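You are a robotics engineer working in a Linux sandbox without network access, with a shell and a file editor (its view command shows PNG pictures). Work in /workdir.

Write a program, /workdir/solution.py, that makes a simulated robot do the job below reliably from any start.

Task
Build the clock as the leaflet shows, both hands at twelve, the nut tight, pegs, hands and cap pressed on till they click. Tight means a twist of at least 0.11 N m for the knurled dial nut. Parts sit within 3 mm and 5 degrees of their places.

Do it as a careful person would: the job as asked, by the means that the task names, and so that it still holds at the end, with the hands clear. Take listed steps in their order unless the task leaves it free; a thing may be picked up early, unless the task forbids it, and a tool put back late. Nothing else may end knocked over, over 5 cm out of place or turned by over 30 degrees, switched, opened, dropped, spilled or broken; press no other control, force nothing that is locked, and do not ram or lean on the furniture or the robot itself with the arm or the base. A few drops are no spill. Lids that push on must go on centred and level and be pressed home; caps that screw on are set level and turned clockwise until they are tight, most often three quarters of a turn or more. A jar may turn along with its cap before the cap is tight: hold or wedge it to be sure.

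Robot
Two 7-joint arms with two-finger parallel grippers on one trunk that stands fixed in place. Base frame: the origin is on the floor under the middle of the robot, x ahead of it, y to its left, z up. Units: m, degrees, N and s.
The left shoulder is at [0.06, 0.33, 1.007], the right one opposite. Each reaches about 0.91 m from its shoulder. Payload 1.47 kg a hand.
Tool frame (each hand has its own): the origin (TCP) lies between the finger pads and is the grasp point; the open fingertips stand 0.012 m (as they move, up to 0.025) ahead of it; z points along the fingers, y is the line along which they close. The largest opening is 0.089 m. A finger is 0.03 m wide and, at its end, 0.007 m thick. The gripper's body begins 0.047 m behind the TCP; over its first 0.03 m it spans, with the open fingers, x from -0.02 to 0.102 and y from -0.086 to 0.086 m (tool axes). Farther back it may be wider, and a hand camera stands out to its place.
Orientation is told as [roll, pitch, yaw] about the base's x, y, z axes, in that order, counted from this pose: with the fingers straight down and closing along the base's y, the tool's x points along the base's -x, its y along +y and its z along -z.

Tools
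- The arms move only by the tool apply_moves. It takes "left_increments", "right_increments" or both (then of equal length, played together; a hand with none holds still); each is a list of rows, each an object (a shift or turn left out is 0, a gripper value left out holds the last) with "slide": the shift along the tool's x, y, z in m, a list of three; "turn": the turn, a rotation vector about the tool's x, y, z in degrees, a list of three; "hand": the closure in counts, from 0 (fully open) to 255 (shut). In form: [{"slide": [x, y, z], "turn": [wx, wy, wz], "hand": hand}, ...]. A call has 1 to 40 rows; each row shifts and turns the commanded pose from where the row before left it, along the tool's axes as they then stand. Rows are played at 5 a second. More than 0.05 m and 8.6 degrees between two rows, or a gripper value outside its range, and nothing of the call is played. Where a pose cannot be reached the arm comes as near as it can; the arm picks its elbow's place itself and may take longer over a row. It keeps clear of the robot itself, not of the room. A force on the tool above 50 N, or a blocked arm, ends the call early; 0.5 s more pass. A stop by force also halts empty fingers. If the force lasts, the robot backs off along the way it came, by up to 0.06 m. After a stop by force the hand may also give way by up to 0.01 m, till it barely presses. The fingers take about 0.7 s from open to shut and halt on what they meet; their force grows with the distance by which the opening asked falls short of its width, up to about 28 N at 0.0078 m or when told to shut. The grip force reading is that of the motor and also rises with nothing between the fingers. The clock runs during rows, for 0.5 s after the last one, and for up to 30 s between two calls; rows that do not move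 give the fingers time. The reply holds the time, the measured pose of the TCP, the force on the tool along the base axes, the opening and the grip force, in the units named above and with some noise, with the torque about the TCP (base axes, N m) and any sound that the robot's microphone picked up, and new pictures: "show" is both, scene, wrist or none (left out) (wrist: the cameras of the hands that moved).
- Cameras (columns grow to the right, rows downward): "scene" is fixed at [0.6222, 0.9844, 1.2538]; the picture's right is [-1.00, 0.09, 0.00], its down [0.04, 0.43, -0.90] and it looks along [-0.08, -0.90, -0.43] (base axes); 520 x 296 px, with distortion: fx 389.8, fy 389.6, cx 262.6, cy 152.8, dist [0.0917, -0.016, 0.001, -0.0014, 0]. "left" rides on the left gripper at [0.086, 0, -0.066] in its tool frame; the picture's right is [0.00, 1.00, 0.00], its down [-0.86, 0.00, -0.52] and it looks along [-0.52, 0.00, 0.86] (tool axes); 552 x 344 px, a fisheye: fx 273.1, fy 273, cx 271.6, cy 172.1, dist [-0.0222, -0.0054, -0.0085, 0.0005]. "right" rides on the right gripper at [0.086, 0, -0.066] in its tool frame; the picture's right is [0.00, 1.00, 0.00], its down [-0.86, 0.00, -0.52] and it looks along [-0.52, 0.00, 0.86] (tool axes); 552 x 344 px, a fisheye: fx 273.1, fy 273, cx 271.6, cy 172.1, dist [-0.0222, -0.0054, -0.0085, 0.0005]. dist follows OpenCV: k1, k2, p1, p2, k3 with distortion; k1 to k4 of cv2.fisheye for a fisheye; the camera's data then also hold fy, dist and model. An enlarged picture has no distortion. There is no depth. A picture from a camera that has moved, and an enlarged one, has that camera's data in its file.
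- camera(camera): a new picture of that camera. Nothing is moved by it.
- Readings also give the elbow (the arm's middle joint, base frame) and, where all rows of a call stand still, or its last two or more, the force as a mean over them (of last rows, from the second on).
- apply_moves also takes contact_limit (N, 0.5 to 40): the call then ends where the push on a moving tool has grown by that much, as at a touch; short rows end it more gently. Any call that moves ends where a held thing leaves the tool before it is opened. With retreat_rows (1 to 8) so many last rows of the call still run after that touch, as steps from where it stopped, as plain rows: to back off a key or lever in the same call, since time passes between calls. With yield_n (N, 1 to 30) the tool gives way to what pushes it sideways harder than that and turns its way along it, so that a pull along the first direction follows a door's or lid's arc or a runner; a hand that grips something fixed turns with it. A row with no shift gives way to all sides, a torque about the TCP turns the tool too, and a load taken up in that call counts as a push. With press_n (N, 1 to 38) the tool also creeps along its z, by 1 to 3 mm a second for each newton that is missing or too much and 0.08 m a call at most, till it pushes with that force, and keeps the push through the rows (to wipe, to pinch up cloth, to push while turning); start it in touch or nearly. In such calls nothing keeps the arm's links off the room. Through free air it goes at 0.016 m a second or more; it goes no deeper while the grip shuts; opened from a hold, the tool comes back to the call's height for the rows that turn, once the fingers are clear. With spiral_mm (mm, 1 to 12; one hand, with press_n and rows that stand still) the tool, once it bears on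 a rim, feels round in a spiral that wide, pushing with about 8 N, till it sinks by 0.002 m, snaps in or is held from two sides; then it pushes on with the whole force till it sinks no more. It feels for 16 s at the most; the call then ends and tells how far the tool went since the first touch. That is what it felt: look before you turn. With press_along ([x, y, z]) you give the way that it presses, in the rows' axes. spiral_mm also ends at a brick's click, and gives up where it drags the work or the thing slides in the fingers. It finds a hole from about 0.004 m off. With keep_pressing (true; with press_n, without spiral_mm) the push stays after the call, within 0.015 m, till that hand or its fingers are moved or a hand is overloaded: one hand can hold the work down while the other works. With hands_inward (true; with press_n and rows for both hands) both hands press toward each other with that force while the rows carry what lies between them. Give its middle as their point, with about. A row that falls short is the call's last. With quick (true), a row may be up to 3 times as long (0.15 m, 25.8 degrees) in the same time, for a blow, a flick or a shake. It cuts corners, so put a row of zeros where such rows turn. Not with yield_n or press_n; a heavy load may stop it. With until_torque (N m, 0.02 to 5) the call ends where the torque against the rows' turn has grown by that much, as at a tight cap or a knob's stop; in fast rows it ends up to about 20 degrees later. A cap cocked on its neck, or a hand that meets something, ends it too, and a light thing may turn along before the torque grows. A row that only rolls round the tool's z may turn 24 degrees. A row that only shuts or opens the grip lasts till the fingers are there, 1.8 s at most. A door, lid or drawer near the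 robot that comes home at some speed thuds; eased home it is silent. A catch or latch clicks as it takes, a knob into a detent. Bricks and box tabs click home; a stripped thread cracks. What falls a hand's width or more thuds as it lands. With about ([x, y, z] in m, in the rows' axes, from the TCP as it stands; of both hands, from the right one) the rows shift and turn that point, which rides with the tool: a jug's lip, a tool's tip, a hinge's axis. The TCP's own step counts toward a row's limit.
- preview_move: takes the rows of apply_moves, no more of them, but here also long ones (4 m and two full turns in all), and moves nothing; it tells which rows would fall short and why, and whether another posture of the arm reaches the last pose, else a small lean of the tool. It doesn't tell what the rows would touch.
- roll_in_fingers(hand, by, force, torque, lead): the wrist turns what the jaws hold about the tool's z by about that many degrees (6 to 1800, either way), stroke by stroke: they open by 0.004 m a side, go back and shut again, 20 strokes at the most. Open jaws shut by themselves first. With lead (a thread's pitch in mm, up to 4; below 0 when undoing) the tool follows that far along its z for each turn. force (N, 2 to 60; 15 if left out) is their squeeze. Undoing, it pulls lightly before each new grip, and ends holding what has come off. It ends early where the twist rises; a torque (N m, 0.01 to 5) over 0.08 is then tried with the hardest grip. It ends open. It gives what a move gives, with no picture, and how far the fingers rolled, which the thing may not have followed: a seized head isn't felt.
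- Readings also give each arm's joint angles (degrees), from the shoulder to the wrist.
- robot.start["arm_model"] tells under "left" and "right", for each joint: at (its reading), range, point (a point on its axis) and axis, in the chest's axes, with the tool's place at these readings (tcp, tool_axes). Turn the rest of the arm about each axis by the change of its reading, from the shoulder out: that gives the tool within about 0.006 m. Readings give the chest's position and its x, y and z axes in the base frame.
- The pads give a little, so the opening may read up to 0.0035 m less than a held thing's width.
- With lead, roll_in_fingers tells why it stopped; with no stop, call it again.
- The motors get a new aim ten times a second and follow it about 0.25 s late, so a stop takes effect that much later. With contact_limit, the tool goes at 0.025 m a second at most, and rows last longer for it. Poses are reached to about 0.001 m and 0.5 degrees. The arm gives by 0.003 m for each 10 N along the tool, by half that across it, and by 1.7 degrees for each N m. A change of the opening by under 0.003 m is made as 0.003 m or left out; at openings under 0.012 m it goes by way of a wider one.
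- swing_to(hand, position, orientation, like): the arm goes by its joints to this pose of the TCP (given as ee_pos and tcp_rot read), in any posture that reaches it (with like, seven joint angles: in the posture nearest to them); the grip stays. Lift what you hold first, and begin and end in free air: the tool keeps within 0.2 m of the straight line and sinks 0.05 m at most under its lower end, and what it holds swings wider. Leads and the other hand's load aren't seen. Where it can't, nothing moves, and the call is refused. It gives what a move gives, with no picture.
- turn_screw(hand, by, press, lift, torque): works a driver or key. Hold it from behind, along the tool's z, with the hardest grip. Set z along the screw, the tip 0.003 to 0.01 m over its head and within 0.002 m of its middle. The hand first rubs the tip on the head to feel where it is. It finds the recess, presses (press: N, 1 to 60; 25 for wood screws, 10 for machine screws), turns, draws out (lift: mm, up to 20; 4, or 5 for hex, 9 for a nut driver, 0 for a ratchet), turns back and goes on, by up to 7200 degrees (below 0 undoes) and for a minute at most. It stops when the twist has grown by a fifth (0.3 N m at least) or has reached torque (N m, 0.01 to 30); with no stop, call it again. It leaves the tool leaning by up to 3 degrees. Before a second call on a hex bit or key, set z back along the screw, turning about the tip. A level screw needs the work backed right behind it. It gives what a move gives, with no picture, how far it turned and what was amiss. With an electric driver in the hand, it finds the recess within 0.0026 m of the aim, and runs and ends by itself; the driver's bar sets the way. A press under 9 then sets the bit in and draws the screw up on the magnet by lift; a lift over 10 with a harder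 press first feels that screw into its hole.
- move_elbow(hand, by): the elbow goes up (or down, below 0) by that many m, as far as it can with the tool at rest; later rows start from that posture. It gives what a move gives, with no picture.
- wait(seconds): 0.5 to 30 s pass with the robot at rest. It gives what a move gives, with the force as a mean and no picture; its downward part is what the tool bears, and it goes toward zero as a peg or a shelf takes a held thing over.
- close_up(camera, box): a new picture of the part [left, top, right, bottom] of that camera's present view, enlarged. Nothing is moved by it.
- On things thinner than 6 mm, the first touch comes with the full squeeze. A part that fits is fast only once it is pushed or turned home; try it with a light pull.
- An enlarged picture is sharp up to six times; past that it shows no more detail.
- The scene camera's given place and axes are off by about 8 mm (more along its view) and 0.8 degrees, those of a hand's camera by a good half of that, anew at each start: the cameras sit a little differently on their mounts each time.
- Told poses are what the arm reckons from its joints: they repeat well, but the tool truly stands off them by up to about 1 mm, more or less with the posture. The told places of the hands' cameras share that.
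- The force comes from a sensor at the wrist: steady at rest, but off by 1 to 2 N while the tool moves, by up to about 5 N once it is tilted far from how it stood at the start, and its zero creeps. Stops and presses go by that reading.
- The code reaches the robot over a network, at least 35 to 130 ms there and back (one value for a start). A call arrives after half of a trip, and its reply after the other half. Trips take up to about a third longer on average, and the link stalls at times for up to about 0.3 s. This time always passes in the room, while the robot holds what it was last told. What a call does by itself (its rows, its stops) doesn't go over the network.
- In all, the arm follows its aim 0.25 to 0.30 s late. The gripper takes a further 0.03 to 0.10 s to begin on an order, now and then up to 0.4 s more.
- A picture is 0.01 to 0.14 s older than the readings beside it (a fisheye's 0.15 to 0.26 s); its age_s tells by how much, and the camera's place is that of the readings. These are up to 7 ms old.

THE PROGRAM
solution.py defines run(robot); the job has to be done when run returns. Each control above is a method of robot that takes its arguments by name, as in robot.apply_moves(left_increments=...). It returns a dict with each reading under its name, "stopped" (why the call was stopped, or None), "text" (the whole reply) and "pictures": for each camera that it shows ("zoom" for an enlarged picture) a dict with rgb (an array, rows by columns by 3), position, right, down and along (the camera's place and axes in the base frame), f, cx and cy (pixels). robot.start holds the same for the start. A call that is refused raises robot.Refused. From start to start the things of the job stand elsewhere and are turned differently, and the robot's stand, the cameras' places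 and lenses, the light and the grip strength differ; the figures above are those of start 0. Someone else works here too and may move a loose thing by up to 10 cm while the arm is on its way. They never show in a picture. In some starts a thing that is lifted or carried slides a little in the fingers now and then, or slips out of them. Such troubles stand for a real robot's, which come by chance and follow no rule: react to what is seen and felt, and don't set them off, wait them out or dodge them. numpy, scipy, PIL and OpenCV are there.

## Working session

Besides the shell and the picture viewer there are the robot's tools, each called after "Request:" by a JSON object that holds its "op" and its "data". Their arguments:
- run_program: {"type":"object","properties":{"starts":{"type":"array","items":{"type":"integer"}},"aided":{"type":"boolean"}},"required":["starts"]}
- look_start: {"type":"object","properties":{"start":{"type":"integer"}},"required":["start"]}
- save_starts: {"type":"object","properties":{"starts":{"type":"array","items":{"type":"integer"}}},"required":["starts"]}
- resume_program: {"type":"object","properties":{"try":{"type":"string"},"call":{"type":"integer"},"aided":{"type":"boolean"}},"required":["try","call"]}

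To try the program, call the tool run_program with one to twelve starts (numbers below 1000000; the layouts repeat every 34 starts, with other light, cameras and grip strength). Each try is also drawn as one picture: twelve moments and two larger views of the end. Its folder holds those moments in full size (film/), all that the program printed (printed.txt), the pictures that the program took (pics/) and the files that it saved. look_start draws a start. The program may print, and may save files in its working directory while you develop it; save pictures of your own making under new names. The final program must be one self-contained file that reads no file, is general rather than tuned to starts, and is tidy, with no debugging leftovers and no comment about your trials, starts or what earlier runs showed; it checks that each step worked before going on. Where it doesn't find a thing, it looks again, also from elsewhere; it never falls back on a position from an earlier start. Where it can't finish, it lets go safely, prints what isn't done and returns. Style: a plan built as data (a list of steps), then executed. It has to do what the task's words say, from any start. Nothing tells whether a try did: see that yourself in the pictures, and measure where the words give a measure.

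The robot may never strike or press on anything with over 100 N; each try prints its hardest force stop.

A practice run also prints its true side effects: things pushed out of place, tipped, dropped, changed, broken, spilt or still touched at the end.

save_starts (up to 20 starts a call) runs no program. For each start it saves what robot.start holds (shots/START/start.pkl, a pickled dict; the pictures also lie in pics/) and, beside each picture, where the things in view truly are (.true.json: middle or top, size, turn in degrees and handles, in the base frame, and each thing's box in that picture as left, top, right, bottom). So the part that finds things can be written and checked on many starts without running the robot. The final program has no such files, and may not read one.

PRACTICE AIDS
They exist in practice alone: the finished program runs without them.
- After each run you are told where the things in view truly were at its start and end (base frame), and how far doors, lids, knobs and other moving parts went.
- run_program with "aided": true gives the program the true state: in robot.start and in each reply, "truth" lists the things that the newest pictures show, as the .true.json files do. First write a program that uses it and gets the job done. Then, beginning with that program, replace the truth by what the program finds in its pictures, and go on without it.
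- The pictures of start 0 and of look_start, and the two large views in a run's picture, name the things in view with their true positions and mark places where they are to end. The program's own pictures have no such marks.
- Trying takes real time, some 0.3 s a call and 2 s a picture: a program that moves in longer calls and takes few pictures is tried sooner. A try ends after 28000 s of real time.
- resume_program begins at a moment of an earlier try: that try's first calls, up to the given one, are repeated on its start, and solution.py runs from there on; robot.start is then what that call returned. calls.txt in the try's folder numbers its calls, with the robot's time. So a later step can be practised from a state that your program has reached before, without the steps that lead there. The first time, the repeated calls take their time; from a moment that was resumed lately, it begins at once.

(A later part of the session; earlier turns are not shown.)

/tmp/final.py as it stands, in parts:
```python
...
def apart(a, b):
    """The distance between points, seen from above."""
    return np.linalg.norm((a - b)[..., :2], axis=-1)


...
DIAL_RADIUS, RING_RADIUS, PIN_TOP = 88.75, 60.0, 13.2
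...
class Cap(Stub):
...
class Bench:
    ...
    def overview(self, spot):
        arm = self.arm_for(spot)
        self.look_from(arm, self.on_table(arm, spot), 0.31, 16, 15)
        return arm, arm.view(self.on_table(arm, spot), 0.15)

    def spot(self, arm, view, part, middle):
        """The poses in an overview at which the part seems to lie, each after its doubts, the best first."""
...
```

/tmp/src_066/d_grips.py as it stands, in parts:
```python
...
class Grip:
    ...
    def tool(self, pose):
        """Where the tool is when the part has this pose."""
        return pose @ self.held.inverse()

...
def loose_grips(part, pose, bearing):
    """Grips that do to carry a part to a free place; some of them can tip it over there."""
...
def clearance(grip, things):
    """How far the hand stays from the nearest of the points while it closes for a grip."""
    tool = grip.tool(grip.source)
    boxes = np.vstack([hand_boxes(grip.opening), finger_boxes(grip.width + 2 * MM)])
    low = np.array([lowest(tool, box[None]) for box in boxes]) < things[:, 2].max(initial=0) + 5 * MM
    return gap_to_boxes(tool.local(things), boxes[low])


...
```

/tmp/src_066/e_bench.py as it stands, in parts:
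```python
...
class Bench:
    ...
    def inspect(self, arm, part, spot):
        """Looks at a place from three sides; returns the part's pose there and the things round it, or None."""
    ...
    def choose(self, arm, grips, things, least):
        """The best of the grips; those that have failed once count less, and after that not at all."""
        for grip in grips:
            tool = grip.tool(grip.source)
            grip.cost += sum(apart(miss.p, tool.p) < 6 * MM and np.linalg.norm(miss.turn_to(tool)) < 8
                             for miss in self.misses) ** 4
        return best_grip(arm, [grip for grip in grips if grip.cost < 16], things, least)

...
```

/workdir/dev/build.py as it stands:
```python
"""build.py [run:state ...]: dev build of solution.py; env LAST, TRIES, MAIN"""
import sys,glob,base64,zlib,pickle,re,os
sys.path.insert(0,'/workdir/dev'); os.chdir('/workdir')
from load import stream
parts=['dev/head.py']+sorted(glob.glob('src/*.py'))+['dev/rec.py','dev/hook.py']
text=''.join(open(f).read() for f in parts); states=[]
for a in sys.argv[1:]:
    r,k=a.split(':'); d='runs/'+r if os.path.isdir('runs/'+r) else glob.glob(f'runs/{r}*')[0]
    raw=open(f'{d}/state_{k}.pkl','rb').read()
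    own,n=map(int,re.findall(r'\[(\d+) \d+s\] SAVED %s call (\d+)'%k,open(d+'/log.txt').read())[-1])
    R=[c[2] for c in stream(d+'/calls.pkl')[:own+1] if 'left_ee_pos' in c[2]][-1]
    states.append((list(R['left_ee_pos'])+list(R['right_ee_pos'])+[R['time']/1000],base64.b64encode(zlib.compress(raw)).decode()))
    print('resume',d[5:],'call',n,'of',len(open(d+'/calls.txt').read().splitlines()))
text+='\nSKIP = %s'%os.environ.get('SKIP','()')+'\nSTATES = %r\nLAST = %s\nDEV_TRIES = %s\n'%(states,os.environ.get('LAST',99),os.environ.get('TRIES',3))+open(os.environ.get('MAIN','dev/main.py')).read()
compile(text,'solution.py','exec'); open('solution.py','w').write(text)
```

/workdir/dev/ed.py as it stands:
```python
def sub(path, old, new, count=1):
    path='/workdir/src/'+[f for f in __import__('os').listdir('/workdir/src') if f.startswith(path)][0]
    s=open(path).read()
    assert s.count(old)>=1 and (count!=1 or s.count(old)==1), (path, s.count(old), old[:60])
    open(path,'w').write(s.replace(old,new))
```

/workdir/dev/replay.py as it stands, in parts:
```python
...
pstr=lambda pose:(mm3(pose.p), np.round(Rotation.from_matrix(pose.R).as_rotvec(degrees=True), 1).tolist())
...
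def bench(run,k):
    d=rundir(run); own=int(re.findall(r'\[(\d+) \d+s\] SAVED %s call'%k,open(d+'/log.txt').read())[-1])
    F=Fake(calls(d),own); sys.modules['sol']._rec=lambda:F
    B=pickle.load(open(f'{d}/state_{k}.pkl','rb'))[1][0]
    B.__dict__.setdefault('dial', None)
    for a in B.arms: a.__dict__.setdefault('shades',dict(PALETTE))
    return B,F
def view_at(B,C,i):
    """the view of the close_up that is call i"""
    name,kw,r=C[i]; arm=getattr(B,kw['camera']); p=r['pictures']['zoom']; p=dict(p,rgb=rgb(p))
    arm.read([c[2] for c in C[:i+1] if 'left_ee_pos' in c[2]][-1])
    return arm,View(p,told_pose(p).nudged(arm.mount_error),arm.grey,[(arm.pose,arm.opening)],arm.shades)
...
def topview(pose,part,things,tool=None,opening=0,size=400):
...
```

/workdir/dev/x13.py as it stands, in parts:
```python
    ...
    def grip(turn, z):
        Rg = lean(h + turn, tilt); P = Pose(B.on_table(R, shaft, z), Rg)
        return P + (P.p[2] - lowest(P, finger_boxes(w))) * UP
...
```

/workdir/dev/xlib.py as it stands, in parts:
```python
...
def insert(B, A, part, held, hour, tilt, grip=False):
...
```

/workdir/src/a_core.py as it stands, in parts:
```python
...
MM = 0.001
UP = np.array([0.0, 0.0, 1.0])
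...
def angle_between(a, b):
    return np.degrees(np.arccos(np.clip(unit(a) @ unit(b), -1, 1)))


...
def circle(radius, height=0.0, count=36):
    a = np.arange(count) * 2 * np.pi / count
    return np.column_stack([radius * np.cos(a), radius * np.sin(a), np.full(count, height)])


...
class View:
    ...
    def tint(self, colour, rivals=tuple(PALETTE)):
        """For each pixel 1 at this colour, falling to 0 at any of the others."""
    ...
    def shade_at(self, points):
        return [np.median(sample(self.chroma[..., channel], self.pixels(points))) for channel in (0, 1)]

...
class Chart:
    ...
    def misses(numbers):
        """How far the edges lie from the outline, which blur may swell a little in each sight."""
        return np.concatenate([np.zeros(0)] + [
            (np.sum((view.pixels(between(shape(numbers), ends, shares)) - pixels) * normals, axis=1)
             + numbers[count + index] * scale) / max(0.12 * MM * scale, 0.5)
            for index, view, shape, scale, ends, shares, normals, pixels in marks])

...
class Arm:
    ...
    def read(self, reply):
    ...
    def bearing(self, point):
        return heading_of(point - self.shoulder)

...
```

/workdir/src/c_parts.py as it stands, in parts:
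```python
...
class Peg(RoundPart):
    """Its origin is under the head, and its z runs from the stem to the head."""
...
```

View /workdir/v/a.png

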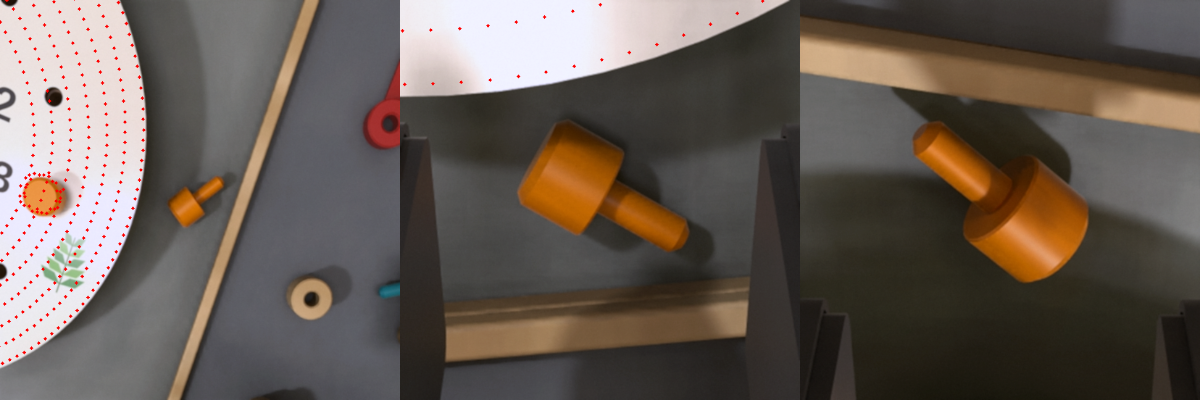

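```bash
cd /workdir; sed -n '/===== 2 /,/===== 3 /p' runs/067_start204/log.txt | cut -c1-120; grep calibrated runs/067_start204/log.txt; grep "clock right\|clock left" runs/067_start204/log.txt | sed -n 1,8p; grep -B4 "in the way\|hold more" runs/067_start208/log.txt runs/067_start188/log.txt runs/066_start174/log.txt -h | grep -v "  spot" | cut -c1-170
```

```text
[60 71s] ===== 2 clear the table round the case cpu 5
[60 71s] SAVED 2 call 60
[63 75s]   spot teal peg [693.5, -164.9, 750.1] 1.0 38.5
[63 75s]   spot teal peg [603.3, -166.0, 755.9] 0.98 33.8
[63 75s]   spot teal peg [584.8, -114.0, 750.1] 0.93 28.5
[63 75s]   spot teal peg [619.9, -134.4, 759.5] 1.0 26.0
[63 75s]   spot teal peg [602.3, -177.1, 750.1] 0.58 19.2
[63 75s]   spot orange peg [571.3, -181.0, 755.9] 0.8 10.0
[63 75s]   spot orange peg [567.2, -191.1, 750.1] 0.52 8.9
[63 75s]   spot orange peg [652.6, 70.3, 773.9] 0.35 8.4
[63 75s]   spot orange peg [698.4, 70.6, 773.9] 0.32 7.3
[63 75s]   spot orange peg [699.3, -79.9, 750.1] 0.23 4.3
[63 75s]   cap hole -0.06
[63 75s]   cap hole 0.26
[63 75s]   spot cap [684.0, -70.5, 750.1] 0.97 11.5
[63 75s]   spot cap [563.8, -190.0, 750.1] 1.0 4.7
[63 75s] ===== 3 put the movement in the case cpu 6
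[26 31s] calibrated left ([675.5, 34.2, 744.7], [0.0, 0.0, 1.3]) 0.001010332412222002
[53 62s] calibrated right ([675.2, 33.8, 744.0], [0.0, 0.0, 1.3]) 0.0010082277020524019
[103 128s] clock left [0.1, 0.1, 0.0] 1.26
[119 148s] clock left [-0.8, -0.2, 0.0] 1.0
[160 202s] clock left [-0.1, 0.3, 0.0] 0.99
[167 209s] clock left [0.2, -0.2, 0.0] 0.98
[216 275s] clock left [-0.2, 0.3, 0.0] 0.99
[226 293s] clock left [0.1, -0.1, 0.0] 1.0
[243 321s] clock right [-0.2, -0.1, 0.0] 1.01
[247 327s] clock right [0.0, -0.2, 0.0] 0.99
[572 819s] inspect orange peg ([677.6, -258.6, 760.7], [-93.6, -50.9, -92.0]) tilt 91 0.91 41.9
[572 819s] relocate  gap -0.3
[578 831s] close [0.4, 0.3, 0.0] 0.89 w 23.0 cost 1.50 ([6.7, -0.1, 24.0], [89.9, 51.8, -91.3])
[582 837s] TROUBLE something is in the way of the orange peg
--
[603 860s] inspect orange peg ([677.8, -258.7, 760.6], [-93.8, -50.8, -92.1]) tilt 91 0.85 42.0
[603 860s] relocate  gap -0.9
[609 873s] close [-0.2, -0.6, 0.0] 0.98 w 12.6 cost 1.31 ([-4.6, 0.0, 24.0], [0.0, 89.0, 0.0])
[613 879s] TROUBLE something is in the way of the orange peg
--
[452 637s] inspect orange peg ([623.3, -105.1, 760.3], [35.4, -86.0, 34.9]) tilt 91 0.62 33.9
[452 637s] relocate  gap 0.3
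[458 651s] close [-1.5, 1.6, 0.0] 0.93 w 22.1 cost 0.60 ([-2.5, -0.5, 19.3], [-99.8, 41.4, 101.7])
[462 656s] TROUBLE something is in the way of the orange peg
--
[847 1190s] relocate  gap 2.8
[853 1198s] close [0.5, -0.3, 0.0] 1.0 w 22.1 cost 0.74 ([2.5, 0.5, 19.3], [34.9, 84.2, -35.4])
[858 1206s] picked [0.5, 0.4, -0.1] w 15.6 [-0.9  0.4  0.4] 27.8
[859 1208s] weight [-0.2  0.3  3.2]
[862 1213s] TROUBLE the fingers hold more than the teal peg
--
[481 692s] inspect orange peg ([676.9, -258.2, 760.9], [-93.5, -50.5, -92.3]) tilt 91 0.94 40.4
[481 692s] relocate  gap -0.6
[487 705s] close [0.2, 0.2, 0.0] 0.98 w 12.6 cost 1.03 ([-4.6, 0.0, 21.7], [0.1, 89.3, 0.1])
[489 708s] TROUBLE something is in the way of the orange peg
```

```bash
cd /workdir; grep shades runs/067_start204/log.txt | cut -c1-900; cat > dev/q28.py <<'EOF'
import sys; sys.path.insert(0,'/workdir/dev')
from replay import *
B,F=bench('067_start204',2); C=F.C
ims=[]
for i in (63,456):
    arm,v=view_at(B,C,i); print(arm.shades['orange'],v.shade_at(np.array([0.687,-0.072,0.754])+circle(0.002)))
    ims+=[cv2.resize(np.clip(v.rgb,0,255).astype(np.uint8),(320,320)),cv2.resize(np.dstack([v.tint('orange')*255]*3).astype(np.uint8),(320,320))]
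cv2.imwrite('v/a.png',np.hstack(ims)[...,::-1])
EOF
python dev/q28.py
```

```text
[60 71s] shades {'orange': [[0.23000000417232513, 0.3199999928474426], [0.23000000417232513, 0.3199999928474426], [0.4000000059604645, 0.49000000953674316], [0.4000000059604645, 0.49000000953674316], [0.30000001192092896, 0.3499999940395355]], 'teal': [[-0.550000011920929, -0.12999999523162842], [-0.5699999928474426, -0.14000000059604645], [-0.5199999809265137, -0.14000000059604645], [-0.5400000214576721, -0.14000000059604645], [-0.5, -0.14000000059604645], [-0.5400000214576721, -0.14000000059604645]]}
(np.float32(0.29800105), np.float32(0.3450439)) [np.float32(0.3353731), np.float32(0.46929997)]
(np.float32(0.29800105), np.float32(0.3450439)) [np.float32(0.35011932), np.float32(0.41063386)]
```

View /workdir/v/a.png

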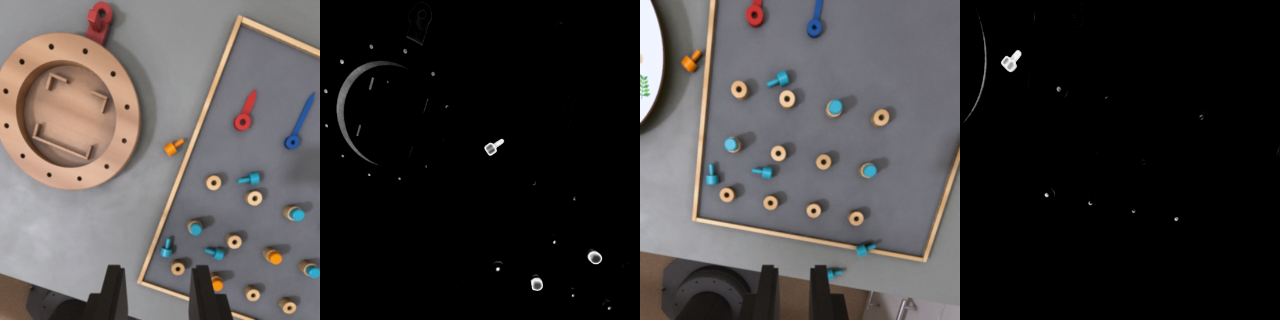

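```bash
cd /workdir; python - <<'EOF'
import sys; sys.path.insert(0,'/workdir/dev')
from ed import sub
sub('e','''for r in np.arange(radius, 48, -6)]
''','''for r in np.arange(radius, 48, -6)]
        rings += [circle(radius + 0.5, height, 120) for height in np.arange(self.face - 5, 0, -5)]
''')
EOF
cat > dev/q28.py <<'EOF'
import sys,time; sys.path.insert(0,'/workdir/dev')
from replay import *
B,F=bench('067_start204',9); C=F.C
F.i=456
for a in B.arms: a.read([c[2] for c in C[:457] if 'left_ee_pos' in c[2]][-1])
part=Peg(B.mm,'orange'); arm=B.right
pose,things=B.inspect(arm,part,np.array([0.6915,-0.0752,0.75]))
ims=[]
for n in range(4):
    t=time.time(); grip=B.choose(arm,loose_grips(part,pose,arm.bearing(pose.p)),things,-3*MM)
    if not grip: break
    print(time.time()-t,clearance(grip,things),grip.width,grip.cost,pstr(grip.tool(pose)),angle_between(grip.tool(pose).R[:,2],-UP))
    ims.append(topview(pose,part,things,grip.tool(pose),grip.opening,300)); B.misses.append(grip.tool(pose))
cv2.imwrite('v/a.png',np.hstack(ims)[...,::-1])
EOF
python dev/q28.py
```

```text
2.7685868740081787 -0.0013547020588441858 0.019659900989814606 0.9723962080259506 ([690.2, -71.5, 770.5], [112.1, 140.8, -0.0]) 0.0
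2.791889190673828 -0.0013733038538763197 0.019659900989814606 1.1648962080259506 ([691.2, -75.9, 773.2], [-105.5, -132.5, -12.0]) 12.999999999999996
2.681469440460205 -0.0018635187132923867 0.019659900989814613 1.0376037919740495 ([690.0, -70.5, 770.5], [140.8, -112.1, 0.0]) 0.0
2.6748125553131104 -0.0013547020588441858 0.019659900989814606 1.9723962080259505 ([690.2, -71.5, 770.5], [112.1, 140.8, -0.0]) 0.0
```

View /workdir/v/a.png

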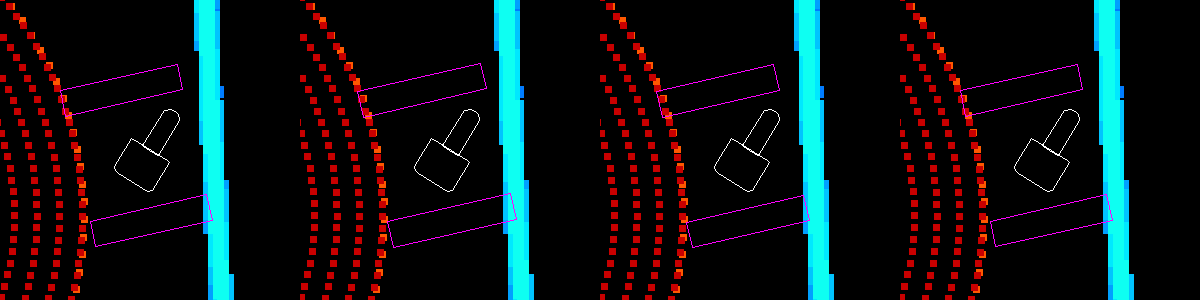

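```bash
cd /workdir; python - <<'EOF'
import sys; sys.path.insert(0,'/workdir/dev')
from ed import sub
sub('f','''        arm, view = bench.overview(bench.right.clock.p + [0, -0.1, 0])
        return [(part, pose.p) for part in (Peg(bench.mm, "teal"), Peg(bench.mm, "orange"), Cap(bench.mm))
                for doubts, pose in bench.spot(arm, view, part, bench.right.clock.p + [0, -0.1, 0])
                if doubts < 1 and 72 < apart(pose.p, arm.clock.p) / bench.mm < DIAL_RADIUS + 24]
''','''        for middle in bench.right.clock.p + [[0, -0.1, 0], [-0.05, -0.17, 0]]:
            arm, view = bench.overview(middle)
            found = [(part, pose.p) for part in (Peg(bench.mm, "teal"), Peg(bench.mm, "orange"), Cap(bench.mm))
                     for doubts, pose in bench.spot(arm, view, part, middle)
                     if doubts < 1 and 72 < apart(pose.p, arm.clock.p) / bench.mm < DIAL_RADIUS + 24]
            if found:
                break
        return found
''')
EOF
grep -h "shades" runs/06[167]_*/log.txt | python -c "
import sys,numpy as np
for l in sys.stdin:
    d=eval(l[l.index('{'):]); print(len(d['orange']),np.round(np.median(d['orange'],0),2),len(d['teal']),end=' | ')
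"; echo; python dev/final.py | tail -3; cp solution.py /tmp/final_068.py; TRIES=12 python dev/build.py
```

```text
6 [0.45 0.32] 6 | 6 [0.48 0.24] 6 | 6 [0.33 0.33] 6 | 6 [0.38 0.19] 6 | 6 [0.4  0.26] 6 | 6 [0.34 0.29] 6 | 5 [0.38 0.39] 6 | 6 [0.33 0.38] 6 | 5 [0.44 0.3 ] 6 | 6 [0.32 0.38] 6 | 7 [0.32 0.39] 9 | 6 [0.36 0.45] 9 | 6 [0.38 0.22] 6 | 6 [0.44 0.35] 6 | 5 [0.34 0.3 ] 6 | 6 [0.45 0.33] 6 | 6 [0.37 0.36] 6 | 6 [0.38 0.18] 6 | 5 [0.44 0.39] 6 | 5 [0.3  0.31] 6 | 5 [0.38 0.26] 6 | 6 [0.46 0.34] 6 | 6 [0.38 0.26] 6 | 6 [0.34 0.28] 6 | 6 [0.38 0.17] 6 | 6 [0.35 0.34] 6 | 6 [0.45 0.23] 6 | 6 [0.35 0.27] 6 | 6 [0.44 0.19] 6 | 6 [0.39 0.34] 6 | 6 [0.38 0.26] 6 | 5 [0.3  0.35] 6 | 5 [0.33 0.42] 9 | 6 [0.41 0.34] 6 | 6 [0.45 0.27] 6 | 5 [0.34 0.41] 6 | 
never read []
undefined set()
solution.py 2459 lines
```

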